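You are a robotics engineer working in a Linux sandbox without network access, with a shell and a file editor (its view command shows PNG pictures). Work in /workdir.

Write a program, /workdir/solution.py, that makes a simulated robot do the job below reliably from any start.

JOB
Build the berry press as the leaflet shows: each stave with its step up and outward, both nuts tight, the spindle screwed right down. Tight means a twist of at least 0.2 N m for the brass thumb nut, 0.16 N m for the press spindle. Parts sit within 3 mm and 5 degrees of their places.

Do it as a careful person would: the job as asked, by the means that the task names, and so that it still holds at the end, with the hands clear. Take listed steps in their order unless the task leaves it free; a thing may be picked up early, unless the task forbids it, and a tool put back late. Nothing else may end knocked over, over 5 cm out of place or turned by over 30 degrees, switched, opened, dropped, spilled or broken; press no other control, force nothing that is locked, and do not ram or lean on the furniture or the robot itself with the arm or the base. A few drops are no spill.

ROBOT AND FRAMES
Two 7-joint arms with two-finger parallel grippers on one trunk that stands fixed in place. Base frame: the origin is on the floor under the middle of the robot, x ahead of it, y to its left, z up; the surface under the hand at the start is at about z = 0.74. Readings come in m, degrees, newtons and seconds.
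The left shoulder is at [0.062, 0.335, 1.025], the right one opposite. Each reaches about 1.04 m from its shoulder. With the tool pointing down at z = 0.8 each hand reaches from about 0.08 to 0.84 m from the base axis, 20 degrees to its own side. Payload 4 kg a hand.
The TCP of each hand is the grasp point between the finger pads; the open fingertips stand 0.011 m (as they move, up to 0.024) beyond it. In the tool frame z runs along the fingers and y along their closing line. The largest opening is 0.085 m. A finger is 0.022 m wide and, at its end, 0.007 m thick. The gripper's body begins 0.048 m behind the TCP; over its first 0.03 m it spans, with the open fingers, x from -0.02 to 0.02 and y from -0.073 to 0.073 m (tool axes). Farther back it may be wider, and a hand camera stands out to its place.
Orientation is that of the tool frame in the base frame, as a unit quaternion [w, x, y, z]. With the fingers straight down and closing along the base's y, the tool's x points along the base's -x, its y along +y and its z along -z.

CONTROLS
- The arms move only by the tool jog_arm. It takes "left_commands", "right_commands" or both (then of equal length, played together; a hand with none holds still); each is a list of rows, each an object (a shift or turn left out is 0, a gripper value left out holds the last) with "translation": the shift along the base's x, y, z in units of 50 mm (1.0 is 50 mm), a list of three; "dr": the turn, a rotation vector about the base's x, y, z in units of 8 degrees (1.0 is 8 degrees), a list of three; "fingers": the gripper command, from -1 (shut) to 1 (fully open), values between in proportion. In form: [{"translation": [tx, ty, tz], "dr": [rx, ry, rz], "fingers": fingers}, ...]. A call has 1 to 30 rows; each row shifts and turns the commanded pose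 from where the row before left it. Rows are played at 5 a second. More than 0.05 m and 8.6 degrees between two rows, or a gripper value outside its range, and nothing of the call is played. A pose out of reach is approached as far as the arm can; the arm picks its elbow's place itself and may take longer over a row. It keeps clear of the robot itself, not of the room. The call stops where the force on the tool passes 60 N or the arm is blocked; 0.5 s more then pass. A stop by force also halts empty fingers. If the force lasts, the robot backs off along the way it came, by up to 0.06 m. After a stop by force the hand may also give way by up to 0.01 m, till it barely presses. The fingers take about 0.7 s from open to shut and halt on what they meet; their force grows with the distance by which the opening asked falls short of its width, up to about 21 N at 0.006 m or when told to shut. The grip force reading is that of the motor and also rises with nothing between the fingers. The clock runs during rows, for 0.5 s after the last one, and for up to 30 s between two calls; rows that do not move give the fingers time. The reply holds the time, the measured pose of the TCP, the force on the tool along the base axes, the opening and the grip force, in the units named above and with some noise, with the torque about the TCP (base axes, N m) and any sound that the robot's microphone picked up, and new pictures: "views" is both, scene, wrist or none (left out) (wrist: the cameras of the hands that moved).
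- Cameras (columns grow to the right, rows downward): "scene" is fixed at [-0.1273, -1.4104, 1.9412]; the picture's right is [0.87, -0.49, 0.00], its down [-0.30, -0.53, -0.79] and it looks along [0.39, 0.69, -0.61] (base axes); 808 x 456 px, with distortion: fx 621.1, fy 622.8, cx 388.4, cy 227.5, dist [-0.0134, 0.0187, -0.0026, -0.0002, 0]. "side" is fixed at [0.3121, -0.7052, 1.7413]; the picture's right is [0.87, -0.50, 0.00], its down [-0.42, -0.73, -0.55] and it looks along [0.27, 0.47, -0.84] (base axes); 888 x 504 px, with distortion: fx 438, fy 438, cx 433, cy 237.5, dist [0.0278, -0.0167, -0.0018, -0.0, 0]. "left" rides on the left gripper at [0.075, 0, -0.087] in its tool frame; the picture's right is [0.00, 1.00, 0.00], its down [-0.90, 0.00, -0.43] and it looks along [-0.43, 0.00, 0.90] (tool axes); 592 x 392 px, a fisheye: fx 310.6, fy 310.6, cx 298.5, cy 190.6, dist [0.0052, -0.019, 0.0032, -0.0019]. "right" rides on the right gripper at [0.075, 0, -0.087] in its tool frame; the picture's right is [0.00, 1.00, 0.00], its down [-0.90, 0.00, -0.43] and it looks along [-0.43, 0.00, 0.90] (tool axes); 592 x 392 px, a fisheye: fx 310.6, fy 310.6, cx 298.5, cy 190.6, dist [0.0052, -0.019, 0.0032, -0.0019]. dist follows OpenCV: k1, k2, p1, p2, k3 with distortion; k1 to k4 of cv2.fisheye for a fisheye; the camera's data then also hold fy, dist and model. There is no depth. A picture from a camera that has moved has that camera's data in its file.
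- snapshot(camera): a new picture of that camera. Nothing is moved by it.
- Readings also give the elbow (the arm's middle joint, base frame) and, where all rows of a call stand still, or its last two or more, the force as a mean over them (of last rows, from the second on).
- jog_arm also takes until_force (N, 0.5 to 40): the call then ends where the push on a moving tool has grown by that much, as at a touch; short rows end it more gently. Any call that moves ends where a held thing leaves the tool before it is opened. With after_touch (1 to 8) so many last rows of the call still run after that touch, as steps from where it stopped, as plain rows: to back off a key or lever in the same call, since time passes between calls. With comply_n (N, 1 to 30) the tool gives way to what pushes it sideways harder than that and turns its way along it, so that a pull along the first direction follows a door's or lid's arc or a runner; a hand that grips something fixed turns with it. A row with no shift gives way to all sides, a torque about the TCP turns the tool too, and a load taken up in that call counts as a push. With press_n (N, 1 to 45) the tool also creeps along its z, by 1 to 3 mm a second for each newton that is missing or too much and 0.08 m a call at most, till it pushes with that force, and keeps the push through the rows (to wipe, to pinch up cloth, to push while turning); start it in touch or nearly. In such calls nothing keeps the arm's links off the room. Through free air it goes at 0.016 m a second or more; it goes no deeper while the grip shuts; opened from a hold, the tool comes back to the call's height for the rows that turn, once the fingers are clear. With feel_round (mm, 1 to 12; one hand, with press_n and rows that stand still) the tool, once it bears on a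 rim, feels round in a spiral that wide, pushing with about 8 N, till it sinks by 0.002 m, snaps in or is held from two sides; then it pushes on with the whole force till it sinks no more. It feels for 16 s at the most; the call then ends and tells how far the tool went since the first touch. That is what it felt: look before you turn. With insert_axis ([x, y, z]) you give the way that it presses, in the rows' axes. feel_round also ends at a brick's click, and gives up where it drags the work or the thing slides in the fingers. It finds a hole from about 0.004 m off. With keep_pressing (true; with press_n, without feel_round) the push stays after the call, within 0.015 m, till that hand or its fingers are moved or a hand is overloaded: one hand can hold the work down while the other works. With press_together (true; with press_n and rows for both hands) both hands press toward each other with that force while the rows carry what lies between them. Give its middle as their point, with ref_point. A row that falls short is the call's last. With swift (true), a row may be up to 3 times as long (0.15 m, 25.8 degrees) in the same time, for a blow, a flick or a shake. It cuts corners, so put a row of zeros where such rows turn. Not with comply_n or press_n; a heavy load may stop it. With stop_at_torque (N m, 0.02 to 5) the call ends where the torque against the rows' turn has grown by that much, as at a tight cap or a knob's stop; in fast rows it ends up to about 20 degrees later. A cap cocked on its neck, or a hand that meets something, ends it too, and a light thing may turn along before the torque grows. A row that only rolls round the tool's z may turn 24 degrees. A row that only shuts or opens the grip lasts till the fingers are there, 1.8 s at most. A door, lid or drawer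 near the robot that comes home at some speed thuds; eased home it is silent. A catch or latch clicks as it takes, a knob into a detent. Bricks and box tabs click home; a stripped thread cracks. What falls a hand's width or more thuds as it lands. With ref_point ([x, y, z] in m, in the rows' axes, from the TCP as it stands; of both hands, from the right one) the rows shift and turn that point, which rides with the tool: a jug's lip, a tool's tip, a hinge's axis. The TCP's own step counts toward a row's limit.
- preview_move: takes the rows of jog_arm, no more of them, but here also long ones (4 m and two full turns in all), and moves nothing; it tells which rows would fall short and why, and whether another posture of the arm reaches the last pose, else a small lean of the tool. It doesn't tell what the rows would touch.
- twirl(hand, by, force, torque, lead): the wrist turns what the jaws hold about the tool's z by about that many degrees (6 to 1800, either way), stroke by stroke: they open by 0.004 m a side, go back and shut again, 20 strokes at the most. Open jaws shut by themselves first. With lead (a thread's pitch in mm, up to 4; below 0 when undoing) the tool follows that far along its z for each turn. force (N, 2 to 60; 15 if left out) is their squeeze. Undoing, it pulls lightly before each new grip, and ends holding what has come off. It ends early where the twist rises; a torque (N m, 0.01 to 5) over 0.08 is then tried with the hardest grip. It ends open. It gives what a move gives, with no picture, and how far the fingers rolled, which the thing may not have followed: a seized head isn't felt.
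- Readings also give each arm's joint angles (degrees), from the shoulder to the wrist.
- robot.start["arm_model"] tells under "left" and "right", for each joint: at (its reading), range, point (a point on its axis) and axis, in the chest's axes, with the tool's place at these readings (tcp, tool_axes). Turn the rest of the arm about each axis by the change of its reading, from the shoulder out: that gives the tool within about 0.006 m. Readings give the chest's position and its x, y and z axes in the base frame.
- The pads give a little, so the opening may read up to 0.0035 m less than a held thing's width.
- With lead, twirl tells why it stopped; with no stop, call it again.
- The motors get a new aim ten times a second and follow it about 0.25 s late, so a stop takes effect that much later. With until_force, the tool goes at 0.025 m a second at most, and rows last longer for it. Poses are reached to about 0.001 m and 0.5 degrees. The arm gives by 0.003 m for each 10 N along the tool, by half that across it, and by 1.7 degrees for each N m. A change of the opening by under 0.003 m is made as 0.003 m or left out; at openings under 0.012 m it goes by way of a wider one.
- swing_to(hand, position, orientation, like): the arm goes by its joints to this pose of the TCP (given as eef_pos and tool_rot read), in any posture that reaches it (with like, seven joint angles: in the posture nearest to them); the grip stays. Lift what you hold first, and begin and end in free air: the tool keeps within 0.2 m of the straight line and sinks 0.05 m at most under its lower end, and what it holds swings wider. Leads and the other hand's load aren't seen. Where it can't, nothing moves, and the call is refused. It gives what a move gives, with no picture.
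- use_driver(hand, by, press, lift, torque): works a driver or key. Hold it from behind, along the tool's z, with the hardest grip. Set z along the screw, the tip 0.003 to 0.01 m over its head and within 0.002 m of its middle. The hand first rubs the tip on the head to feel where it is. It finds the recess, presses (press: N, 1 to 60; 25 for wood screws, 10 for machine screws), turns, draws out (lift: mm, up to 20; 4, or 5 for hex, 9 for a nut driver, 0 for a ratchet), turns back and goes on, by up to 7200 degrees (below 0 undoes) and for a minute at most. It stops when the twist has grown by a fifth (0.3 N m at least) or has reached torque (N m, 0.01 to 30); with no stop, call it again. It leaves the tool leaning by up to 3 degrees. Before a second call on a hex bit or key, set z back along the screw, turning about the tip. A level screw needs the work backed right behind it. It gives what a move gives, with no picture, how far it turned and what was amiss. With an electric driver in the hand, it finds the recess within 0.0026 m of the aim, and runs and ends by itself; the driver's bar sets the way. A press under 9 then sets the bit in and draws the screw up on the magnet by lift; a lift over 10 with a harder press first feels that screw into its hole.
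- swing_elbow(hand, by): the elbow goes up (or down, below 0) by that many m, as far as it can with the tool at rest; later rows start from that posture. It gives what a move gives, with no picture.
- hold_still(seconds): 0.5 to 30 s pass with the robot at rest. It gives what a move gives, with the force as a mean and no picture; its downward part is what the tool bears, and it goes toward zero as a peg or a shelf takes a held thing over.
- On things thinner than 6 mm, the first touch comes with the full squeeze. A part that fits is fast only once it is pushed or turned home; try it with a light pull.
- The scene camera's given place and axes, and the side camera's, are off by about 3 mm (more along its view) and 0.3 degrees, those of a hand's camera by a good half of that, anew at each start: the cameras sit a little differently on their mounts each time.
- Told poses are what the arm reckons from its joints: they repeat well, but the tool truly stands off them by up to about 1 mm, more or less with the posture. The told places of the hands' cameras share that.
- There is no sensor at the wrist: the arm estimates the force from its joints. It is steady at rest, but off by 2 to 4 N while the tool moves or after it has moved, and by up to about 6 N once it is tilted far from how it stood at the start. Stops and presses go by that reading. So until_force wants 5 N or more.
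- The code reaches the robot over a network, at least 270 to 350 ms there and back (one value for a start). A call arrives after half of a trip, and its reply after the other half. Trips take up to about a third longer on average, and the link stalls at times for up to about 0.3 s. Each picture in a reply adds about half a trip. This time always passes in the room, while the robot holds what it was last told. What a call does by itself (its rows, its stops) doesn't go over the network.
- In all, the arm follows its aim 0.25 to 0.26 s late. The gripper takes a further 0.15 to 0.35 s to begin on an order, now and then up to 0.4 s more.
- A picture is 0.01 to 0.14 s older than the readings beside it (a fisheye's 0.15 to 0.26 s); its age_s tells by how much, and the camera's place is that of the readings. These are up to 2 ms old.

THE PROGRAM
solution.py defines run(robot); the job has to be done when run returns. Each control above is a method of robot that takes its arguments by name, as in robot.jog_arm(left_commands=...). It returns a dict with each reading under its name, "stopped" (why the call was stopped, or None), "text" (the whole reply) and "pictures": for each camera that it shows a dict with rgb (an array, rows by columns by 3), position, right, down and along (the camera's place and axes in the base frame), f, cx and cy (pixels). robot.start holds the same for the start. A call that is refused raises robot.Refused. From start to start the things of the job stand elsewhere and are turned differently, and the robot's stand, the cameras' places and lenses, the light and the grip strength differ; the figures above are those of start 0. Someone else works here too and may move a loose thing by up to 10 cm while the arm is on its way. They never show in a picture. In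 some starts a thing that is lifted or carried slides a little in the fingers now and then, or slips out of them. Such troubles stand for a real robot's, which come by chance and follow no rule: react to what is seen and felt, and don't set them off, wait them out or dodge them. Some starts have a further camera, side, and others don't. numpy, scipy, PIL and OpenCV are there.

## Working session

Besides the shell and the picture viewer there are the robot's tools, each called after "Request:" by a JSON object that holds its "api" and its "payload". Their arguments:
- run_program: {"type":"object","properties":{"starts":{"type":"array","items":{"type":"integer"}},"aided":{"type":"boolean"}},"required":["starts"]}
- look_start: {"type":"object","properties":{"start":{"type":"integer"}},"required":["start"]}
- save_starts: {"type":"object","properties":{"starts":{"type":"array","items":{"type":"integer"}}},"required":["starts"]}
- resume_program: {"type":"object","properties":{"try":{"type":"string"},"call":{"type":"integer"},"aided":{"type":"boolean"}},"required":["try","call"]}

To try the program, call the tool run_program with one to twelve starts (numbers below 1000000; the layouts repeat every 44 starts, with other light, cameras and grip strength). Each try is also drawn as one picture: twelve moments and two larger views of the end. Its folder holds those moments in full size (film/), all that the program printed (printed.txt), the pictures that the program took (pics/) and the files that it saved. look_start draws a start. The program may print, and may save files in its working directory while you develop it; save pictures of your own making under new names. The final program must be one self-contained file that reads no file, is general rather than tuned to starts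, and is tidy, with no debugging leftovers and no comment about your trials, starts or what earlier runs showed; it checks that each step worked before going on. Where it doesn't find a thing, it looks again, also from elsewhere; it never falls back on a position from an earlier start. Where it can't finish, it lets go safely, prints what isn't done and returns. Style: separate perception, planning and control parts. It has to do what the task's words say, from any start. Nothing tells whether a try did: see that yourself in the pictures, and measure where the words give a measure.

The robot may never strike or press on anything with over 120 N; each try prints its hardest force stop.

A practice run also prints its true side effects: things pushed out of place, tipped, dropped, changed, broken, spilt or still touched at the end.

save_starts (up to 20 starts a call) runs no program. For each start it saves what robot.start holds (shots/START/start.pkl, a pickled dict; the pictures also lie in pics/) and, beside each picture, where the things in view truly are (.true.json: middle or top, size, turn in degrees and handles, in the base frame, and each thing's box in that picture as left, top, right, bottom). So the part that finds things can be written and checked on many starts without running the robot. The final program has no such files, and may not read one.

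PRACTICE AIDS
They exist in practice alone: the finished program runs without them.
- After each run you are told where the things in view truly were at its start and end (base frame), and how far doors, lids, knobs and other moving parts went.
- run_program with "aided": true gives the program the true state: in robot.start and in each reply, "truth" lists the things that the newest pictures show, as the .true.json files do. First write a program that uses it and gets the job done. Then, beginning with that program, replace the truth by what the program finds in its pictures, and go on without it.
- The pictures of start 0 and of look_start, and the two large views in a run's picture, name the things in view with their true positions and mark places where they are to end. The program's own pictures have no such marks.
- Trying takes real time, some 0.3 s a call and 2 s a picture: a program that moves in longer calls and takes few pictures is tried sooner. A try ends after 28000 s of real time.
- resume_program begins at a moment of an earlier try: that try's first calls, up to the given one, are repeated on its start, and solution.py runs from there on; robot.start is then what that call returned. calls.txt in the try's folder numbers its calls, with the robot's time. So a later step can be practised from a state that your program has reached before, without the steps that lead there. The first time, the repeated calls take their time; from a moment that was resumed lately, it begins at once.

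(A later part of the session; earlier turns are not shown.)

```bash
cd /workdir; cat src/e_planning.py
```

```text
# =====================================================================================
# Planning
# =====================================================================================

SHOULDER = {"left": np.array([0.06, 0.33, 1.025]), "right": np.array([0.06, -0.33, 1.025])}
UPPER_ARM, FOREARM, WRIST_TO_TCP = 0.4208, 0.3143, 0.3095
POINTING_DOWN = np.diag([1.0, -1.0, -1.0, 1.0])


def tool_pose(position, yaw, lean=(0, 0, 0)):
    """The tool pointing down with its camera toward `yaw`, then leant by a level rotation vector."""
    return frame(position) @ turned(lean) @ frame(yaw=yaw) @ POINTING_DOWN


def leaning(toward, angle):
    """The lean that makes the fingers point toward this bearing."""
    return angle * heading(toward - 90)


def lean_and_yaw(pose):
    axis = np.cross(-UP, pose[:3, 2])
    lean = unit(axis) * math.degrees(math.atan2(np.linalg.norm(axis), -pose[2, 2]))
    return lean, yaw_of(turned(-lean) @ pose)


def wrist_of(pose):
    return pose[:3, 3] - WRIST_TO_TCP * pose[:3, 2]


def azimuth(side, position):
    return bearing(position - SHOULDER[side])


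def unwound_yaw(side, pose):
    """The tool's yaw, counted so that turning between two such values never meets the wrist's end."""
    middle = azimuth(side, wrist_of(pose))
    return middle + wrap(lean_and_yaw(pose)[1] - middle)


def line_between(side, start, end, pace):
    """Poses along a straight move, each within one row's limits of the one before."""
    lean_a, lean_b = lean_and_yaw(start)[0], lean_and_yaw(end)[0]
    yaw_a, yaw_b = unwound_yaw(side, start), unwound_yaw(side, end)
    if abs(wrap(yaw_b - yaw_a)) < 15:
        yaw_b = yaw_a + wrap(yaw_b - yaw_a)
    turn = abs(yaw_b - yaw_a) + np.linalg.norm(lean_b - lean_a)
    way = end[:3, 3] - start[:3, 3]
    count = max(1, math.ceil(np.linalg.norm(way) / pace - 1e-6), math.ceil(turn / 8.0))
    return [tool_pose(start[:3, 3] + t * way, yaw_a + t * (yaw_b - yaw_a), lean_a + t * (lean_b - lean_a))
            for t in np.arange(1, count + 1) / count]


def easy_joints(side, pose):
    """Joint angles for this pose with the elbow straight up, near enough to choose a posture by."""
    span = wrist_of(pose) - SHOULDER[side]
    length = min(np.linalg.norm(span), UPPER_ARM + FOREARM - 1e-6)
    rise = math.degrees(math.atan2(span[2], math.hypot(span[0], span[1])))
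    at_shoulder = math.acos(np.clip((UPPER_ARM ** 2 + length ** 2 - FOREARM ** 2) / (2 * UPPER_ARM * length), -1, 1))
    at_elbow = math.acos(np.clip((UPPER_ARM ** 2 + FOREARM ** 2 - length ** 2) / (2 * UPPER_ARM * FOREARM), -1, 1))
    shoulder, elbow = 90 - rise - math.degrees(at_shoulder), 180 - math.degrees(at_elbow)
    rest = inverse(frame(yaw=bearing(span)) @ turned((0, shoulder + elbow, 0))) @ pose @ frame(yaw=180)
    bend = math.degrees(math.acos(np.clip(rest[2, 2], -1, 1)))
    roll = bearing(rest[:3, 2])
    if abs(roll) > 110:
        roll, bend = wrap(roll + 180), -bend
    twist = yaw_of(inverse(frame(yaw=roll) @ turned((0, bend, 0))) @ rest)
    sign = 1 if side == "left" else -1
    return [-sign * bearing(span), shoulder, 0.0, elbow, sign * roll, bend, sign * twist]


def strain(side, pose):
    """0 for an easy pose, growing toward the arm's limits; 1 or more where it is out of reach."""
    joints = easy_joints(side, pose)
    length = np.linalg.norm(wrist_of(pose) - SHOULDER[side])
    return max(0.0, (length - 0.66) / 0.062, (joints[3] - 130) / 14, (abs(joints[5]) - 98) / 15,
               (20 - joints[5]) / 15, (abs(joints[6]) - 120) / 45, (joints[0] - 48) / 18, (-joints[0] - 70) / 50)


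def effort(side, pose):
    """How little the arm likes this pose; infinite out of reach or with the tool nearly level."""
    load = strain(side, pose) if pose[2, 2] < -0.3 else 1
    if load >= 1:
        return math.inf
    turn = wrap(lean_and_yaw(pose)[1] - azimuth(side, wrist_of(pose)))
    return load ** 2 + 0.3 * (turn / 180) ** 2 + 0.3 * ((180 - tilt_of(pose)) / 45) ** 2


def clearance(body, pose, points):
    """The least distance of a body, given in the frame of the tool at `pose`, from the points and the table."""
    local = apply(inverse(pose), points)
    local = local[(np.abs(local[:, :2]).max(axis=1) < 0.16) & (local[:, 2] < 0.16)]
    room = body.at(pose @ body.pose).surface(0.03)[:, 2].min() - TABLE_Z
    return min(room, body.distance(local).min()) if len(local) else room


def within_reach(side, pose):
    inward = -0.01 * heading(azimuth(side, wrist_of(pose)))
    for _ in range(30):
        if np.linalg.norm(wrist_of(pose) - SHOULDER[side]) < 0.718:
            break
        pose = shifted(pose, inward)
    return pose


def eased(side, pose):
    """A pose at this height that the arm reaches; if need be, the fingers swing outward for it."""
    lean, yaw = lean_and_yaw(pose)
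    outward = leaning(azimuth(side, place_of(pose)), 15)
    poses = [within_reach(side, tool_pose(place_of(pose), yaw, lean + share * (outward - lean))) for share in (0, 0.3, 0.6, 1)]
    return next((pose for pose in poses if strain(side, pose) < 1), poses[0])


CRUISE, SKIM = POST_HEIGHT + 0.015, 0.055


def at_height(body, pose, height):
    """The pose, raised or lowered till the body's lowest point is this high over the table."""
    return raised(pose, TABLE_Z + height - body.at(pose @ body.pose).surface(0.03)[:, 2].min())


def route(side, start, end, body, points, cruise=CRUISE, margin=0.02):
    """Corners of a way from start to end that keeps the body off the points: up, across and down.
    A long way passes over all loose things, since they may have been moved."""
    def passable(a, b, room):
        return all(strain(side, pose) < 1.1 and clearance(body, pose, points) >= room
                   for pose in line_between(side, a, b, 0.015))

    def corner(pose, height):
        return eased(side, raised(pose, max(0.0, height - pose[2, 3])))

    lowest = min(start[2, 3], end[2, 3])
    cruising = max(lowest, *(at_height(body, pose, cruise)[2, 3] * (gap(start, end) > 0.15) for pose in (start, end)))
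    if cruising == lowest and clearance(body, start, points) >= margin and passable(start, end, margin):
        return [end]
    near_start, near_end = (min(0.004, clearance(body, pose, points) - 0.001) for pose in (start, end))
    for room, first in ((margin, cruising), (0.4 * margin, lowest)):
        for height in np.arange(first, 1.16, 0.02):
            a, b = corner(start, height), corner(end, height)
            if (clearance(body, a, points) >= room and clearance(body, b, points) >= room and passable(a, b, room)
                    and passable(start, a, near_start) and passable(b, end, near_end)):
                return [a, b, end]
    raise NoWay("there is no free way for the hand")


def low_route(side, stops, body, points):
    """A way along these stops that keeps low wherever the table is bare."""
    stations = [at_height(body, pose, SKIM) for a, b in zip(stops, stops[1:]) for pose in (a, *line_between(side, a, b, 0.02))]
    corners = [stops[0]]
    for free, run in itertools.groupby(stations, lambda pose: strain(side, pose) < 1 and clearance(body, pose, points) > 0.03):
        run = list(run)
        if free and gap(run[0], run[-1]) > 0.07:
            corners += route(side, corners[-1], run[0], body, points, 0) + run[2:-1:2] + run[-1:]
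    return corners[1:] + route(side, corners[-1], stops[-1], body, points, 0)


def load_route(side, start, end, body, points):
    """A way for a load. It keeps low, so that a fall does little harm, and goes round what would take it far up."""
    detours = sorted((shifted(end, offset) for offset in ring(0.18, 0, 12)), key=lambda pose: gap(start, pose))
    ways = []
    for stops in ([start, end], *([start, detour, end] for detour in detours)):
        with contextlib.suppress(NoWay):
            way = low_route(side, stops, body, points)
            ways.append((max(pose[2, 3] for pose in way) + 0.002 * len(ways), way))
            if ways[-1][0] < max(start[2, 3], end[2, 3]) + 0.11:
                break
    if not ways:
        raise NoWay("there is no free way for the load")
    return min(ways, key=lambda pair: pair[0])[1]


LOOKOUTS = ((0.36, 0.5, 30), (0.68, 0.44, 25), (0.68, 0.12, 25), (0.52, 0.28, 25), (0.36, 0.15, 30))


def lookouts(side, attempt):
    """Poses from which a hand sees its half of the table; they differ from attempt to attempt."""
    sign = 1 if side == "left" else -1
    back, aside, yaw = ((0, 0, 0), (0.04, 0.08, 25), (0.02, -0.07, -25))[attempt % 3]
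    return [tool_pose((x - back * (x > 0.4), sign * (y + aside), 1.07), sign * yaw, leaning(0, lean)) for x, y, lean in LOOKOUTS]


def viewpoint(point, yaw, lean, distance):
    """The tool pose whose camera has the point in sight at this distance, clear of the fingers."""
    return tool_pose(point, yaw, lean) @ frame((0.225 * distance - 0.075, 0, 0.087 - 0.974 * distance))


def choose_viewpoint(side, point, turn, distance, body, points):
    """A viewpoint with the camera turned by `turn` from the far side of the point."""
    toward = azimuth(side, point)
    poses = [(viewpoint(point, toward + turn, leaning(toward, lean), distance + more), more)
             for lean in (0, 12, 24, 36) for more in (0, 0.03, 0.06, 0.1)]
    for cost, pose in sorted(((effort(side, pose) + 4 * more, pose) for pose, more in poses), key=lambda pair: pair[0]):
        if math.isfinite(cost) and clearance(body, pose, points) > 0.021:
            return pose
    raise NoWay(f"the {side} hand has no room to look")


def choose_side_view(side, point, across, body, points, things):
    """A viewpoint with a low, free sight of the point, as square as may be to the bearing `across`; or None."""
    options = []
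    for aside, lean, turn, distance in itertools.product(range(-75, 76, 25), (35, 45, 55), (0, -60, 60, -90, 90), (0.2, 0.25)):
        toward = azimuth(side, point) + aside
        pose = viewpoint(point, toward + turn, leaning(toward, lean), distance)
        sight = unit(point - place_of(pose @ CAMERA))
        options.append((effort(side, pose) + 2 * sight[2] ** 2 + (sight @ heading(across)) ** 2 + 2 * distance, pose))
    for cost, pose in sorted(options, key=lambda option: option[0]):
        eye = place_of(pose @ CAMERA)
        if (math.isfinite(cost) and clearance(body, pose, points) > 0.04
                and all(thing.entries(eye, (point - eye)[None]).min() > 0.97 for thing in things)):
            return pose
    return None


class Grip:
    """A tool pose in a part's frame. The tool's axis runs through `centre`, leant about the closing
    line, and the fingertips end `beyond` it, or up to `give` less where something is in their way.
    The fingers come `play` wider than the part is there."""

    def __init__(self, centre, beyond, yaw, lean, width, play, give=0.001):
        self.pose = backed(tool_pose(centre, yaw, leaning(yaw, lean)), fingertip(width) - beyond)
        self.width, self.opening, self.loose, self.give = width, width + play, width + min(play, 0.009), give

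    def purchase(self, surface):
        """How far the fingertips reach past the first of these points of the part that both pads bear on."""
        x, y, z = apply(inverse(self.pose), surface).T
        return min((fingertip(self.width) - z[(np.abs(x) < 0.0105) & (np.abs(y - side * self.width / 2) < 0.0005)]).max(initial=0)
                   for side in (-1, 1))

    def drawn_back(self, by):
        grip = copy.copy(self)
        grip.pose, grip.give = backed(self.pose, by), self.give - by
        return grip

    def off_table(self, pose):
        """This grip of a part at `pose`, drawn back till the fingertips clear the table."""
        tool, side = pose @ self.pose, self.opening / 2 + 0.0075
        tips = apply(tool, [(x, y, fingertip(self.width)) for x in (-0.011, 0.011) for y in (-side, side)])
        return self.drawn_back(max(0.0, TABLE_Z + TIP_HEIGHT - tips[:, 2].min()) / max(-tool[2, 2], 0.01))


TIP_HEIGHT = 0.0025
ALL_ROUND = range(0, 360, 30)
LEANS = range(-180, 180, 15)
HOOP_MIDDLE = HOOP_RADIUS - HOOP_WALL / 2


def pan_grips():
    """Grips across the pan's plate. A finger is wider than a slot, so it leans and only its corner dips in."""
    depth, grips = 0.0075, []
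    for yaw, lean in itertools.product(range(18, 360, 36), (30, -30, 40, -40)):
        angle = math.radians(lean)
        ahead = math.copysign(0.011, lean) * math.cos(angle) - depth / math.tan(2 * angle)
        tips = ahead * heading(yaw) + (PAN_PLATE - depth + 0.011 * abs(math.sin(angle))) * UP
        grips.append(Grip(tips, 0, yaw, lean, 0.075, 0.006))
    return grips


def sliding_grips(kind):
    """Grips with which the pan, the hoop or the stamp can be slid about in its place.
    The hoop is taken together with the top of a stave."""
    if kind == "hoop":
        return [Grip(0.0445 * heading(a) + 0.008 * UP, 0, a + turn, 0, 0.012, 0.012) for a in range(0, 360, 36) for turn in (-90, 90)]
    if kind == "pan":
        return [Grip((0.09, 0, 0.012), 0.007, yaw, lean, 0.011, 0.014) for yaw in (0, 180) for lean in (0, 15, -15)]
    return fitting_grips(kind)


def fitting_grips(kind):
    """Grips with which a part can be put into its place."""
    if kind == "pan":
        return pan_grips()
    if kind == "stave":
        return [Grip((TAB_MIDDLE, 0, STAVE_STEP + 0.003), 0, yaw, 0, 0.007, 0.012) for yaw in (-90, 90)]
    if kind == "hoop":
        return [Grip(HOOP_MIDDLE * heading(a) + 0.009 * UP, 0, a + turn, 0, HOOP_WALL, 0.012)
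                for a in ALL_ROUND for turn in (-90, 90)]
    if kind == "stamp":
        return [Grip((0, 0, STAMP_HEIGHT - 0.008), 0.01, yaw, 0, 0.028, 0.014) for yaw in ALL_ROUND]
    if kind == "post":
        return [Grip((0, 0, POST_HEIGHT - 0.025), 0.01, yaw, lean, 0.03, 0.016) for yaw in ALL_ROUND for lean in (0, 20)]
    if kind == "beam":
        return [Grip(TIP_HEIGHT * UP, 0, yaw, 0, 0.034, 0.016, 0.004) for yaw in (0, 180)]
    if kind == "nut":
        return [Grip(TIP_HEIGHT * UP, 0, yaw, 0, 0.026, 0.014, 0.002) for yaw in ALL_ROUND]
    return [Grip((0, 0, 0.036), 0.006, yaw, sign * lean, 0.012, 0.012, 0.0125)
            for yaw, sign in ((0, 1), (180, -1)) for lean in (45, 52, 60, 70)]


def holds(kind):
    """Where the fingers can hold a part: each a frame with y along their closing line,
    how far they reach beyond its origin, and the width."""
    if kind == "stave":
        return [(frame(z * UP, yaw), 0.006, width) for z in (0.065, 0.045, 0.02)
                for yaw, width in ((0, 0.02), (180, 0.02), (90, 0.012), (-90, 0.012))]
    if kind == "hoop":
        return [(frame(HOOP_MIDDLE * heading(a) + 0.011 * UP, a + turn), 0.0085, HOOP_WALL) for a in ALL_ROUND for turn in (-90, 90)]
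    if kind == "stamp":
        return [(frame(z * UP, yaw), 0.01, 0.028) for z in (0.065, 0.04) for yaw in ALL_ROUND]
    if kind == "post":
        return [(frame(z * UP, yaw), 0.01, 0.03) for z in (0.09, 0.062, 0.03) for yaw in ALL_ROUND]
    if kind == "beam":
        return [(frame((x, 0, BEAM_HEIGHT / 2), yaw) @ turned((roll, 0, 0)), 0.0085, width)
                for x in (0, -0.025, 0.025) for yaw in (0, 180) for roll, width in ((0, 0.034), (90, BEAM_HEIGHT))]
    if kind == "nut":
        return [(frame(0.01 * UP, yaw), 0.0075, 0.026) for yaw in ALL_ROUND]
    return [(frame(z * UP, yaw), 0.006, width) for yaw in (0, 180)
            for z, width in ((0.046, 0.012), (0.035, 0.012), (0.022, 0.012), (0.01, 0.012), (BAR_Z, BAR_LENGTH))]


@functools.lru_cache(maxsize=None)
def moving_grips(kind):
    """Grips with which a part can be set down elsewhere. Leaning ones reach farther, and they can turn it over."""
    if kind == "pan":
        return pan_grips()
    part, grips = Thing(kind, np.eye(4)), []
    coarse, fine = part.surface(0.005), part.surface(0.0015)
    asides = (0, -0.005, 0.005, -0.009, 0.009) if kind == "nut" else (0,)
    for (hold, beyond, width), lean, aside, play in itertools.product(holds(kind), LEANS, asides, (0.014, 0.007)):
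        grip = Grip((0, 0, 0), beyond, 0, lean, width, play)
        grip.pose = hold @ grip.pose @ frame((aside, 0, 0))
        grip.give = min(0.0125, grip.purchase(fine) - 0.004)
        if grip.give >= 0 and gripper(grip.pose, grip.opening).distance(coarse).min() > 0.002:
            grips.append(grip)
    return grips


def has_room(pose, opening, points, room=0.003):
    """Whether the hand can stand at this pose and come to it along its axis."""
    hand = gripper(np.eye(4), opening)
    return all(clearance(hand, backed(pose, by), points) >= (room if by else 0.5 * room) for by in (0, 0.02, 0.05))


def choose_goal(side, grip, goals, rise, points, extras=0.0, turn=0.0):
    """The index of the easiest goal for a part in this grip, and its cost. The part comes down
    by `rise` and is then turned by `turn` about its axis."""
    costs = np.array([max(effort(side, pose @ grip.pose) for pose in (raised(goal, rise), goal, goal @ frame(yaw=turn)))
                      for goal in goals])
    costs += extras
    for index in np.argsort(costs):
        pose = goals[index] @ grip.pose
        if math.isfinite(costs[index]) and all(has_room(raised(pose, by), grip.loose, points) for by in (0, 0.04, 0.09)):
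            return index, costs[index]
    return None, math.inf


def choose_grip(thing, grips, points, follow_up, tried):
    """The hand and grip that take the thing most easily. `follow_up(side, grip)` is the cost of what comes after.
    A grip costs more for each like one that has been `tried`, given as a side and a tool pose."""
    options = []
    for side, full in itertools.product(SHOULDER, grips):
        grip = full.off_table(thing.pose)
        if grip.give >= 0:
            pose = thing.pose @ grip.pose
            like = sum(hand == side and gap(pose, other) < 0.012 and np.linalg.norm(rotation_between(pose, other)) < 12
                       for hand, other in tried)
            options.append((max(effort(side, pose), effort(side, raised(pose, 0.03))) + 20 * (full.give - grip.give)
                            + 20 * max(0.0, 0.012 - grip.opening + grip.width) + 0.5 * like
                            + 0.7 * (strain(side, within_reach(side, raised(pose, 0.2))) > 1.05), side, grip))
    best, weighed = (math.inf, None, None), 0
    for cost, side, deepest in sorted(options, key=lambda option: option[0]):
        if cost >= best[0] or weighed >= 24:
            break
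        for back in np.arange(0, deepest.give + 1e-6, 0.003):
            grip = deepest.drawn_back(back)
            pose = thing.pose @ grip.pose
            if has_room(pose, grip.opening, points):
                cramped = max(0.0, 0.012 - gripper(pose, grip.opening).distance(points).min()) / 0.03
                total = cost + 20 * back + cramped + follow_up(side, grip)
                weighed += math.isfinite(total)
                if total < best[0]:
                    best = (total, side, grip)
                break
    return best[1:]


def handy_rests(kind):
    """How a part is best set down: the usual way, else halfway there, else upside down. Each is a list of like poses."""
    return [REST_POSES[kind][:1], *(turns_of(rest, kind) for rest in REST_POSES[kind][1:] if tilt_of(rest) > 60)]


def free_spots(side, thing, rests, points, table, count=4):
    """Handy poses on the bare table for a thing in one of these rests, and what each costs.
    A part on its side lies across the arm's way, so that the hand can lean toward either end of it."""
    places = CELLS[::7, ::7].reshape(-1, 2)
    reach = np.linalg.norm(places - SHOULDER[side][:2], axis=1)
    places, reach = (values[(reach > 0.3) & (reach < 0.62)] for values in (places, reach))
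    tree, yaws, costs = cKDTree(points[:, :2]), np.array(ALL_ROUND), []
    roomy = 0.07 if rests[0] is REST_POSES[thing.kind][0] else 0.15
    for yaw in yaws:
        footprint = places[:, None] + np.unique(thing.at(frame(yaw=yaw) @ rests[0]).surface(0.02)[:, :2].round(3), axis=0)
        room = tree.query(footprint, distance_upper_bound=roomy)[0].min(axis=1)
        cost = (10 * np.maximum(0, roomy - room) + 3 * np.maximum(0, reach - 0.52)
                + 0.7 * np.linalg.norm(places - thing.pose[:2, 3], axis=1))
        away = np.degrees(np.arctan2(*(places - SHOULDER[side][:2]).T[::-1]))
        askew = np.abs(np.abs(wrap(yaw - away)) - 90) * (45 < tilt_of(rests[0]) < 135)
        costs.append(np.where((room > 0.02) & (inset(table, footprint).min(axis=1) > 0.025) & (askew < 35), cost, np.inf))
    costs, spots, extras = np.array(costs), [], []
    for _ in range(count):
        index = costs.min(axis=0).argmin()
        for (yaw, cost), rest in itertools.product(zip(yaws, costs[:, index]), rests):
            if math.isfinite(cost):
                spots.append(frame((*places[index], TABLE_Z), yaw) @ rest)
                extras.append(cost)
        costs[:, np.linalg.norm(places - places[index], axis=1) < 0.07] = np.inf
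    return spots, np.array(extras)


def plan_move(thing, points, kept_clear, table, tried):
    """Hand, grip and goal for setting a part down in a handier place, upright if that can be done; or None."""
    for rests in handy_rests(thing.kind):
        spots = {side: free_spots(side, thing, rests, np.vstack([points, kept_clear]), table) for side in SHOULDER}

        def placing(side, grip):
            return choose_goal(side, grip, spots[side][0], 0.04, points, spots[side][1])

        grips = [max((grip.off_table(raised(rest, TABLE_Z)) for rest in rests), key=lambda grip: grip.give)
                 for grip in moving_grips(thing.kind)]
        side, grip = choose_grip(thing, grips, points, lambda s, g: placing(s, g)[1], tried)
        if side is not None:
            return side, grip, spots[side][0][placing(side, grip)[0]]
    return None


def plan_drag(thing, points, table):
    """A hand, a pose with its shut fingers on top of a part, and a shift that gives the part more room."""
    surface, tree = thing.surface(0.005), cKDTree(points)
    over = surface[:, 2] - 0.2 * np.linalg.norm((surface - middle_of(thing))[:, :2], axis=1)
    tops = []
    for point in surface[np.argsort(-over)]:
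        if len(tops) < 5 and all(np.linalg.norm((point - top)[:2]) > 0.015 for top in tops):
            tops.append(point)
    options = []
    for shift in (*ring(0.035, 0, 12), *ring(0.07, 0, 12)):
        start, *way, end = (tree.query(surface + share * shift)[0].min() for share in np.linspace(0, 1, 6))
        if inset(table, surface + shift).min() > 0.04:
            worth = 30 * min(end, 0.04) - 200 * max(0.0, start - min(way))
            options += [(0.1 * rank - worth, top, shift) for rank, top in enumerate(tops)]
    for _, top, shift in sorted(options, key=lambda option: option[0]):
        hands = [(side, backed(tool_pose(top, yaw, leaning(azimuth(side, top), lean)), fingertip(0) + 0.003))
                 for side, yaw, lean in itertools.product(SHOULDER, ALL_ROUND, (0, 20))]
        for side, pose in sorted(hands, key=lambda hand: effort(*hand)):
            if (math.isfinite(effort(side, pose) + effort(side, shifted(pose, shift)))
                    and all(has_room(shifted(pose, share * shift), 0, points) for share in (0, 0.5, 1))):
                return side, pose, shift
    raise Trouble(f"no hand can get at the {thing.kind}")


def plan_put_away(side, load, grip, points, table):
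    """A goal on the table for a part that is in the hand."""
    thing = load.at(frame(SHOULDER[side] + (0.42, 0, 0)))
    for rests in handy_rests(load.kind):
        spots, costs = free_spots(side, thing, rests, points, table)
        index = choose_goal(side, grip, spots, 0.04, points, costs)[0]
        if index is not None:
            return spots[index]
    raise Trouble(f"there is no room to put the {load.kind} down")


CARRY_HEIGHT = 0.045


def in_the_way(scene, site):
    """The things that the base would meet on its way to a site, or that would stand too close to it there."""
    base = scene["base"]
    board = Thing("base", base.pose, [Box((-0.08, 0.08), (-0.125, 0.125), (-0.1, 0.3))])
    names = []
    for name, thing in scene.things.items():
        if name == "base" or name in scene.fitted or gap(thing.pose, site) > 0.6:
            continue
        points = thing.surface(0.02)
        tall = points[:, 2].max() > TABLE_Z + CARRY_HEIGHT - 0.012
        start = board.distance(points).min()
        passing = min(board.at(blend(base.pose, site, share)).distance(points).min() for share in (0.1, 0.2, 0.35, 0.5, 0.7, 0.85))
        if board.at(site).distance(points).min() < (0.035 if tall else 0.025) or (tall and passing < min(0.015, start - 0.002)):
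            names.append(name)
    return names


def choose_site(scene):
    """Where the base is to stand so that both hands can work on it, and what has to make way for that."""
    base, options = scene["base"], []
    corners = [(x, y, 0) for x in (-0.08, 0.08) for y in (-0.125, 0.125)]
    sites = [frame((x, y, TABLE_Z), yaw_of(base.pose) + turn) for x in np.arange(0.42, 0.58, 0.01)
             for y in np.arange(-0.1, 0.101, 0.02) for turn in (0, -15, 15, -30, 30, -50, 50, -70, 70)]
    for site in [base.pose, *sites]:
        stretch = max(gap(site @ rod, frame(shoulder)) for rod in RODS for shoulder in SHOULDER.values())
        if stretch < 0.665 and inset(scene.table, apply(site, corners)).min() > 0.008:
            turn = abs(wrap(yaw_of(site) - yaw_of(base.pose)))
            options.append(((max(0.0, stretch - 0.595) / 0.035) ** 2 + 2 * gap(site, base.pose) + (turn / 60) ** 2
                            + 0.3 * (site is not base.pose), site))
    best = (math.inf, None, None)
    for cost, site in sorted(options, key=lambda option: option[0]):
        if cost >= best[0]:
            break
        names = [] if site is base.pose else in_the_way(scene, site)
        total = cost + sum({"pan": 1.0, "block": math.inf, "rack": math.inf, "leaflet": math.inf}.get(name, 0.3) for name in names)
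        if total < best[0]:
            best = (total, site, names)
    if best[1] is None:
        raise Trouble("there is no place for the base within reach")
    return best[1:]


def plan_carry(base, site, points):
    """For each hand, a grip on one of the base's rods that serves all the way to the site."""
    stations = [base.pose, raised(base.pose, CARRY_HEIGHT), raised(blend(base.pose, site, 0.5), CARRY_HEIGHT),
                raised(site, CARRY_HEIGHT)]

    def choices(side, rod):
        grips = [Grip(apply(rod, (0, 0, ROD_TOP - 0.02)), 0.025, yaw, lean, 0.008, 0.024)
                 for yaw in ALL_ROUND for lean in (0, 15, -15, 30, -30)]
        costs = [max(effort(side, pose @ grip.pose) for pose in stations) for grip in grips]
        return [(costs[k], grips[k]) for k in np.argsort(costs)[:16] if math.isfinite(costs[k])
                and all(has_room(pose @ grips[k].pose, grips[k].opening, points, 0.012) for pose in (base.pose, site))]

    def crossing(left, right):
        return max(0.0, *((pose @ (right - left))[1, 3] for pose in stations))

    pairs = [(a[0] + b[0] + 4 * crossing(*rods), a[1], b[1]) for rods in (RODS, RODS[::-1])
             for a, b in itertools.product(choices("left", rods[0]), choices("right", rods[1]))]
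    for _, left, right in sorted(pairs, key=lambda pair: pair[0]):
        if all(gripper(backed(left.pose, by), left.opening).distance(
                gripper(backed(right.pose, by), right.opening).surface(0.015)).min() > 0.05 for by in (0, 0.06)):
            return {"left": left, "right": right}
    raise Trouble("the hands cannot carry the base")
```

```bash
cd /workdir; cat src/f_control.py
```

```text
# =====================================================================================
# Control
# =====================================================================================

ROW_SHIFT, ROW_TURN, MAX_ROWS = 0.05, 8.0, 30
BRISK, STEADY, SLOW, CREEP = 0.04, 0.02, 0.006, 0.002


def quaternion(pose):
    x, y, z, w = Rotation.from_matrix(pose[:3, :3]).as_quat()
    return [float(w), float(x), float(y), float(z)]


def rows_along(start, poses):
    """Rows through the poses and the pose where they end. The robot reads three decimals,
    so each row makes up for the rounding of the one before."""
    rows, now = [], start
    for pose in poses:
        shift = np.round((pose[:3, 3] - now[:3, 3]) / ROW_SHIFT, 3)
        turn = np.round(rotation_between(now, pose) / ROW_TURN, 3)
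        rows.append({"translation": shift.tolist(), "dr": turn.tolist()})
        now = frame(now[:3, 3] + shift * ROW_SHIFT) @ turned(turn * ROW_TURN) @ frame(-now[:3, 3]) @ now
    return rows, now


def finger_row(opening):
    return {"fingers": float(np.clip(2 * opening / MAX_OPENING - 1, -1, 1))}


class Link:
    """The robot and its latest readings."""

    def __init__(self, robot):
        self.robot, self.readings = robot, robot.start

    def call(self, control, **arguments):
        try:
            reply = getattr(self.robot, control)(**arguments)
        except self.robot.Refused as refusal:
            raise Trouble(f"{control} was refused: {refusal}") from None
        if "left_eef_pos" in reply:
            self.readings = reply
        return reply


class Hand:
    """One arm with its gripper and camera.

    `aim` is the pose that it was last told; `load` is the thing that it holds, in the tool frame.
    """

    def __init__(self, link, side):
        self.link, self.side = link, side
        self.aim = self.pose
        self.mount = np.eye(4)
        self.load, self.load_name, self.grip = None, None, None

    def reading(self, name):
        return self.link.readings[f"{self.side}_{name}"]

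    @property
    def pose(self):
        w, x, y, z = self.reading("tool_rot")
        pose = frame(self.reading("eef_pos"))
        pose[:3, :3] = Rotation.from_quat([x, y, z, w]).as_matrix()
        return pose

    @property
    def opening(self):
        return self.reading("grip_width")

    @property
    def force(self):
        return np.array(self.reading("wrist_force"))

    @property
    def body(self):
        """The gripper with its load, in the tool frame."""
        return joined(gripper(np.eye(4), self.opening), *([self.load] if self.load else []))

    @property
    def carried(self):
        """The load where it is in the room."""
        return self.load.at(self.pose @ self.load.pose)

    def pose_for(self, goal):
        """The tool's pose that brings the load to this goal."""
        return goal @ inverse(self.load.pose)

    def spans(self, width):
        """Whether the shut fingers have something of this width between them."""
        return max(0.0012, width - 0.004) < self.opening < width + 0.003

    @property
    def empty(self):
        """Whether the shut fingers have met each other."""
        return self.opening < 0.0012

    def play(self, rows, **options):
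        return self.link.call("jog_arm", **{f"{self.side}_commands": rows}, **options)

    def follow(self, poses, **options):
        """Goes through the poses, one row each. Gives the reason if the arm stopped early."""
        for first in range(0, len(poses), MAX_ROWS):
            rows, end = rows_along(self.aim, poses[first:first + MAX_ROWS])
            reply = self.play(rows, **options)
            self.aim = self.pose if reply["stopped"] or "press_n" in options else end
            if reply["stopped"]:
                return reply["stopped"]
        return None

    def go(self, *targets, pace=BRISK, **options):
        """Moves in straight lines from target to target."""
        poses, start = [], self.aim
        for target in targets:
            poses += line_between(self.side, start, target, pace)
            start = target
        return self.follow(poses, **options)

    def move(self, *targets, pace=BRISK):
        """Moves through free air, and makes sure that the hand arrives."""
        for _ in range(2):
            start = self.aim
            stopped = self.go(*targets, pace=pace)
            if stopped:
                raise Trouble(f"the {self.side} hand {stopped}")
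            miss = place_of(self.pose) - place_of(self.aim)
            if np.linalg.norm(miss) < 0.0035 and np.linalg.norm(rotation_between(self.pose, self.aim)) < 2:
                self.aim = shifted(self.aim, miss * 0.5 * (gap(start, self.aim) > 0.1))
                return
            self.aim, targets = self.pose, targets[-1:]
        raise Trouble(f"the {self.side} hand falls short of its aim")

    def settle(self, target, point=(0, 0, 0), tolerance=0.0004, span=0.0):
        """Trims the aim till a point in the tool frame, and all within a level `span` of it,
        is at the place that it has at `target`."""
        for _ in range(4):
            here = apply(self.pose, point)
            miss, turn = here - apply(target, point), rotation_between(target, self.pose)[2] * (span > 0)
            if np.linalg.norm(miss * (1, 1, 0.4)) + span * abs(math.radians(turn)) < tolerance:
                return
            self.go(frame(here - miss * (0.9, 0.9, 0.6), -0.9 * turn) @ frame(-here) @ self.aim)

    def touch(self, way, force=6.0, pace=CREEP):
        """Shifts the hand by `way` or till it meets something. True if it did.
        The felt force can jump as the arm sets off, so a stop right there is tried once more."""
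        start, origin, along = self.aim, self.pose, unit(np.asarray(way, float))
        for _ in range(2):
            stopped = self.go(shifted(start, way), pace=pace, until_force=force)
            if stopped and "row's line" in stopped:
                self.aim = shifted(start, along * (along @ (place_of(self.pose) - place_of(start))))
            if not stopped or gap(origin, self.pose) > 0.001:
                break
        return bool(stopped)

    def swing(self, target):
        """Takes the arm to the target in a posture with the elbow up and the wrist unwound."""
        self.link.call("swing_to", hand=self.side, position=place_of(target).tolist(),
                       orientation=quaternion(target), like=easy_joints(self.side, target))
        self.aim = target

    def roll(self, by, pace, pitch=0.0, **options):
        """Rolls the tool clockwise, following a thread of this pitch. Gives the reason if it stopped early."""
        angles = np.linspace(0, by, math.ceil(abs(by) / pace) + 1)[1:]
        return self.follow([self.aim @ frame((0, 0, pitch * angle / 360), angle) for angle in angles], **options)

    def twirl(self, by, pitch, torque):
        """Screws a nut on, stroke by stroke, and unwinds the open hand. True if the twist has risen to the torque."""
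        reply = self.link.call("twirl", hand=self.side, by=float(by), lead=1000 * pitch, torque=torque)
        self.aim = self.pose
        self.roll(self.reading("joint angles")[6] * (-1 if self.side == "left" else 1), 20)
        return "torque" in (reply["stopped"] or "")

    def twist(self):
        """The torque about the vertical that the tool feels at rest."""
        return self.rest(4)[f"{self.side}_ft_torque"][2]

    def rest(self, rows=2, **options):
        return self.play([{}] * rows, **options)

    def set_opening(self, opening):
        self.play([finger_row(opening)])

    def look(self):
        reply = self.rest(views="wrist")
        return View(reply["pictures"][self.side], place_of(self.pose), self.opening, self.mount)
```

```bash
cd /workdir; cat src/c_vision.py
```

```text
# =====================================================================================
# Perception
# =====================================================================================

CAMERA = frame((0.075, 0, -0.087)) @ turned((0, -25.5, 0)) @ frame(yaw=90)
WARM = np.array([0.7, 0.2, -0.7])
GREEN = np.array([-0.55, 0.6, -0.55])
BRIGHT = np.array([0.58, 0.58, 0.58])
# A thread makes an outline ragged, so that only this share of it can be found.
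SMOOTH_SHARE = {"spindle": 0.7}


class View:
    """One picture of a hand's fisheye camera, with the hand's pose at that moment."""

    def __init__(self, picture, tcp, opening, mount=np.eye(4)):
        self.rgb = np.asarray(picture["rgb"], np.float32)
        self.focal = np.array([picture["f"], picture.get("fy", picture["f"])])
        self.centre = np.array([picture["cx"], picture["cy"]])
        self.dist = np.asarray(picture["dist"], float)
        u, _, vt = np.linalg.svd(np.array([picture["right"], picture["down"], picture["along"]]).T)
        self.tool = frame(tcp)
        self.tool[:3, :3] = u @ vt @ CAMERA[:3, :3].T
        self.opening, self.mount = opening, mount
        self._free = None

    @property
    def pose(self):
        return self.tool @ CAMERA @ self.mount

    @property
    def eye(self):
        return place_of(self.pose)

    def _stretch(self, angle):
        square = angle * angle
        k = self.dist
        return 1 + square * (k[0] + square * (k[1] + square * (k[2] + square * k[3])))

    def project(self, points, pose=None):
        q = apply(inverse(self.pose if pose is None else pose), points)
        r = np.maximum(np.hypot(q[..., 0], q[..., 1]), 1e-12)
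        angle = np.minimum(np.arctan2(r, q[..., 2]), 1.4)
        return q[..., :2] * (angle * self._stretch(angle) / r)[..., None] * self.focal + self.centre

    def rays(self, pixels):
        flat = (np.asarray(pixels, float) - self.centre) / self.focal
        r = np.maximum(np.linalg.norm(flat, axis=-1), 1e-12)
        angle = r
        for _ in range(6):
            angle = r / self._stretch(np.minimum(angle, 1.4))
        local = np.concatenate([flat * (np.sin(angle) / r)[..., None], np.cos(angle)[..., None]], axis=-1)
        return local @ self.pose[:3, :3].T

    def on_level(self, pixels, z):
        rays = self.rays(pixels)
        return self.eye + rays * ((z - self.eye[2]) / np.minimum(rays[..., 2], -1e-3))[..., None]

    @property
    def free(self):
        """1 where the picture shows the room, 0 on the own fingers and beyond the lens."""
        if self._free is None:
            height, width = self.rgb.shape[:2]
            covered = np.ones((height, width), np.uint8)
            cv2.circle(covered, tuple(int(c) for c in self.centre), int(1.04 * self.focal[0]), 0, -1)
            solids = gripper(self.tool, self.opening).solids
            for group in (solids[:1], solids[1:4], solids[4:5], solids[5:8]):
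                self.blot(covered, np.vstack([apply(self.tool @ s.pose, s.surface(0.02)) for s in group]))
            covered[int(self.centre[1] + 0.53 * self.focal[1]):] = 1
            self._free = 1 - cv2.dilate(covered, np.ones((5, 5), np.uint8)).astype(np.float32)
        return self._free

    def greens(self):
        """This view with only its green things bright."""
        view = copy.copy(self)
        red, green, blue = np.moveaxis(self.rgb, -1, 0)
        view.rgb = np.dstack([3 * np.maximum(green - np.maximum(red, blue), 0)] * 3)
        return view

    def silhouette(self, thing):
        covered = np.zeros(self.rgb.shape[:2], np.uint8)
        for solid in thing.solids:
            self.blot(covered, apply(thing.pose @ solid.pose, solid.surface(0.01)))
        return cv2.dilate(covered, np.ones((3, 3), np.uint8))

    def blot(self, mask, points):
        """Marks the convex hull of these points in a mask of the picture's size."""
        cv2.fillConvexPoly(mask, cv2.convexHull(np.round(self.project(points)).astype(np.int32)), 1)

    @staticmethod
    def sample(image, pixels):
        """The image at these pixels; zero beyond its borders."""
        pixels = np.asarray(pixels, np.float32)
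        count = pixels[..., 0].size
        grid = np.zeros((max(1, -(-count // 1024)) * 1024, 2), np.float32)
        grid[:count] = pixels.reshape(-1, 2)
        values = cv2.remap(image, grid.reshape(-1, 1024, 2), None, cv2.INTER_LINEAR)
        return values.reshape(-1, *image.shape[2:])[:count].reshape(pixels.shape[:-1] + image.shape[2:])

    def shows(self, points, things=()):
        """Which of the points are in the picture and hidden by none of the things."""
        seen = self.sample(self.free, self.project(points)) > 0.99
        sight = points - self.eye
        short = 1 - 0.001 / np.linalg.norm(sight, axis=1)
        for thing in things:
            seen &= thing.entries(self.eye, sight).min(axis=0) > short
        return seen


def nudge(step):
    """A small change of pose from three shifts and a rotation vector."""
    return frame(step[:3]) @ turned(step[3:])


def visible_outline(thing, view, others):
    """Points on the thing's silhouette, about one for every two pixels of it, with their image normals pointing inward."""
    spacing = max(0.0012, 0.007 * np.linalg.norm(place_of(thing.pose) - view.eye))
    points, normals = [np.zeros((0, 3))], [np.zeros((0, 2))]
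    for solid in thing.solids:
        place = thing.pose @ solid.pose
        rows = solid.outline(apply(inverse(place), view.eye), spacing) if solid.paint else []
        if not len(rows):
            continue
        point = apply(place, rows[:, 0])
        tangent, inward = rows[:, 1] @ place[:3, :3].T, rows[:, 2] @ place[:3, :3].T
        keep = view.shows(point - 0.0002 * inward, [thing, *others])
        behind = thing.entries(view.eye, point - 0.0006 * inward - view.eye)
        for other, entry in zip(thing.solids, behind):
            if other is not solid and other.paint == solid.paint:
                keep &= ~np.isfinite(entry)
        pixel = view.project(point)
        along = view.project(point + 0.1 * spacing * tangent) - pixel
        normal = unit(np.stack([-along[:, 1], along[:, 0]], axis=1))
        normal *= np.where(np.sum(normal * (view.project(point + 1e-4 * inward) - pixel), axis=1) < 0, -1, 1)[:, None]
        counts = np.diff(np.cumsum(keep * np.minimum(2, 5 * np.linalg.norm(along, axis=1))).round(), prepend=0).astype(int)
        points.append(point.repeat(counts, axis=0))
        normals.append(normal.repeat(counts, axis=0))
    return np.vstack(points), np.vstack(normals)


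def find_edges(view, pixels, normals, radius, contrast):
    """The strongest colour step along each normal: its offset in pixels and its strength."""
    offsets = np.arange(-radius - 1.5, radius + 1.75, 0.5)
    line = pixels[:, None] + offsets[None, :, None] * normals[:, None]
    along = np.stack([normals[:, 1], -normals[:, 0]], axis=1)[:, None]
    profile = sum(view.sample(view.rgb, line + t * along) for t in (-1, 0, 1)) / 3
    change = profile[:, 4:] + profile[:, 3:-1] - profile[:, 1:-3] - profile[:, :-4]
    strength = np.linalg.norm(change, axis=2) / 2
    if contrast is not None:
        strength *= np.clip(3 * (change @ contrast) / (2 * strength + 1e-6), 0, 1)
    free = view.sample(view.free, line) > 0.99
    strength *= free[:, 4:] & free[:, :-4]
    offsets = offsets[2:-2]
    inner = strength[:, 1:-1]
    peaks = inner * ((inner >= strength[:, :-2]) & (inner > strength[:, 2:]))
    best = np.argmax(np.sqrt(peaks) * np.exp(-0.3 * (offsets[1:-1] / radius) ** 2), axis=1)
    rows = np.arange(len(pixels))
    a, b, c = strength[rows, best], strength[rows, best + 1], strength[rows, best + 2]
    fine = np.clip(0.5 * (a - c) / np.minimum(a - 2 * b + c, -1e-6), -0.5, 0.5)
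    return offsets[best + 1] + 0.5 * fine, peaks[rows, best]


def spot_map(view, size, place):
    """How much each pixel looks like the middle of a dark spot of this size near the place."""
    sigma = max(0.9, 0.3 * view.focal[0] * size / np.linalg.norm(place - view.eye))
    grey = np.log(view.rgb.mean(axis=2) + 8)
    return cv2.GaussianBlur(grey, (0, 0), 2.2 * sigma) - cv2.GaussianBlur(grey, (0, 0), sigma)


def find_spots(view, points, size, radius):
    """The pixel of a dark spot of this size near each point, and how distinct it is."""
    depth = spot_map(view, size, points.mean(axis=0))
    span = np.arange(-radius - 1, radius + 2)
    window = np.round(view.project(points))[:, None, None] + np.stack(np.meshgrid(span, span), axis=-1)
    values = view.sample(depth, window)
    rows = np.arange(len(points))
    i, j = np.unravel_index(values[:, 1:-1, 1:-1].reshape(len(points), -1).argmax(axis=1), (len(span) - 2,) * 2)
    i, j = i + 1, j + 1
    top = values[rows, i, j]
    fine, is_peak = [], np.ones(len(points), bool)
    for a, c in ((values[rows, i, j - 1], values[rows, i, j + 1]), (values[rows, i - 1, j], values[rows, i + 1, j])):
        fine.append(np.clip(0.5 * (a - c) / np.minimum(a - 2 * top + c, -1e-6), -0.5, 0.5))
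        is_peak &= (top >= a) & (top >= c)
    return window[rows, i, j] + np.stack(fine, axis=1), top * is_peak


class Fit:
    """A fitted pose; support is the share of the expected marks that were found in their places."""

    def __init__(self, pose, support, count):
        self.pose, self.support, self.count = pose, support, count

    def good(self, support=0.5, count=12):
        return self.support >= support and self.count >= count


def edge_marks(thing, view, others, radius, contrast):
    points, normals = visible_outline(thing, view, others)
    if not len(points):
        return points, normals, normals, np.zeros(0)
    pixels = view.project(points)
    offset, strength = find_edges(view, pixels, normals, radius, contrast)
    return points, pixels + offset[:, None] * normals, normals, np.clip((strength - 6) / 18, 0, 1)


def spot_marks(thing, view, others, radius, spots, size):
    points = apply(thing.pose, spots)
    points = points[view.shows(points + 0.0005 * thing.pose[:3, 2], [thing, *others])]
    if not len(points):
        return points, np.zeros((0, 2)), np.zeros((0, 2)), np.zeros(0)
    pixels, depth = find_spots(view, points, size, int(math.ceil(radius)))
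    normals = np.repeat(np.eye(2), len(points), axis=0)
    return np.tile(points, (2, 1)), np.tile(pixels, (2, 1)), normals, np.tile(np.clip((depth - 0.015) / 0.03, 0, 1), 2)


def fit_pose(thing, views, freedom, marks, radii=(5, 3, 2), pivot=None):
    """Moves the thing till its marks lie where the pictures show them.

    `marks(thing, view, radius)` gives points, the pixels found for them, the directions in
    which these count, and weights. `freedom` is how far the thing may be expected to shift
    and turn, along and about the axes of `pivot`.
    """
    pivot = thing.pose if pivot is None else pivot
    freedom, back = np.array(freedom, float), inverse(pivot)
    free, state = np.flatnonzero(freedom), np.zeros(6)
    support, count = 0.0, 0

    def motion(values):
        return pivot @ nudge(values * freedom) @ back

    for radius in radii:
        now = motion(state)
        found = [marks(thing.at(now @ thing.pose), view, radius) for view in views]
        weights = np.concatenate([f[3] for f in found])
        count = len(weights)
        if count < 4:
            break

        def misses(values):
            move = motion(values) @ inverse(now)
            return np.concatenate([np.sum((view.project(apply(move, points)) - pixels) * normals, axis=1)
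                                   for view, (points, pixels, normals, _) in zip(views, found)])

        for scale in (0.6 * radius, 0.4 * radius, 0.25 * radius, 0.25 * radius):
            miss = misses(state)
            slopes = np.stack([(misses(state + 1e-3 * np.eye(6)[k]) - miss) / 1e-3 for k in free], axis=1)
            weighted = slopes * (weights / (1 + (miss / scale) ** 2) ** 2)[:, None]
            state[free] -= np.linalg.solve(weighted.T @ slopes + np.eye(len(free)), weighted.T @ miss + state[free])
        support = float(np.mean((np.abs(misses(state)) < 1.0) & (weights > 0.2)))
    return Fit(motion(state) @ thing.pose, support / SMOOTH_SHARE.get(thing.kind, 1), count)


def fit_outline(thing, views, freedom, others=(), contrast=None, radii=(5, 3, 2), pivot=None):
    return fit_pose(thing, views, freedom, lambda t, v, r: edge_marks(t, v, others, r, contrast), radii, pivot)


def fit_holes(pan, views, freedom, others=(), radii=(3, 2), pivot=None):
    return fit_pose(pan, views, freedom, lambda t, v, r: spot_marks(t, v, others, r, PAN_HOLES, 0.003), radii, pivot)


def search_holes(pan, view):
    """The pan, shifted by up to 15 mm and turned by up to 30 degrees so that its holes fall on dark spots."""
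    depth = np.clip(spot_map(view, 0.003, place_of(pan.pose)), -0.05, 0.08) * view.free
    span = np.arange(-0.015, 0.0151, 0.00075)
    shifts = np.stack(np.meshgrid(span, span, [0]), axis=-1).reshape(-1, 1, 3)
    turns = np.arange(-30, 31, 2)
    scores = np.array([view.sample(depth, view.project(apply(pan.pose, shifts + apply(frame(yaw=turn), PAN_HOLES)))).sum(axis=1)
                       for turn in turns])
    turn, shift = np.unravel_index(scores.argmax(), scores.shape)
    return pan.at(pan.pose @ frame(shifts[shift, 0], turns[turn]))


def turned_by_spout(pan, views, others):
    """The pan's holes look alike every 60 degrees. Its spout and the bright webs between its slots tell its true pose."""
    def merit(turn):
        pose = pan.pose @ frame(yaw=turn)
        hiding, webs = [pan.at(pose), *others], apply(pose, ring(SLOT_RADIUS, PAN_PLATE + 0.0005, 10, 18))
        colours = np.vstack([view.sample(view.rgb, view.project(webs))[view.shows(webs, hiding)] for view in views])
        spout = fit_outline(Thing("pan", pose, [SPOUT]), views, (0.001, 0.001, 0, 0, 0, 0), hiding, None, (3, 2))
        return np.log(colours + 8).sum() / (colours.size + 1) + 2 * spout.support - abs(turn) / 500

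    return pan.pose @ frame(yaw=max(range(-120, 181, 60), key=merit))


def calibrate_mount(views, pan, others):
    """The camera's true seat on the hand and the pan's pose, from views of its holes with the hand turned."""
    seen = []
    for view in views:
        fit = fit_holes(search_holes(pan, view), [view], (0.004, 0.004, 0.002, 0, 0, 3), others)
        if fit.good(0.7, 40):
            points = apply(fit.pose, PAN_HOLES)
            shown = view.shows(points + 0.0005 * UP, [pan.at(fit.pose), *others])
            seen.append((view, PAN_HOLES[shown], find_spots(view, points[shown], 0.003, 2)[0]))
            pan = pan.at(frame((*fit.pose[:2, 3], pan.pose[2, 3]), yaw_of(fit.pose)))
    if len(seen) < 3:
        raise Trouble("the pan's holes were not seen well enough")
    spread = np.array([0.002, 0.002, 0.003, 0.2, 0.2, 0.2])

    def pan_pose(x):
        return pan.pose @ frame((x[6] * 0.001, x[7] * 0.001, 0), x[8])

    def misses(x):
        mount = nudge(x[:6] * spread)
        return np.concatenate([(view.project(apply(pan_pose(x), holes), view.tool @ CAMERA @ mount) - pixels).ravel()
                               for view, holes, pixels in seen] + [0.7 * x[:6]])

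    best = least_squares(misses, least_squares(misses, np.zeros(9)).x, loss="soft_l1", f_scale=0.5).x
    for view in views:
        view.mount = nudge(best[:6] * spread)
    return views[0].mount, turned_by_spout(pan.at(pan_pose(best)), views, others)
```

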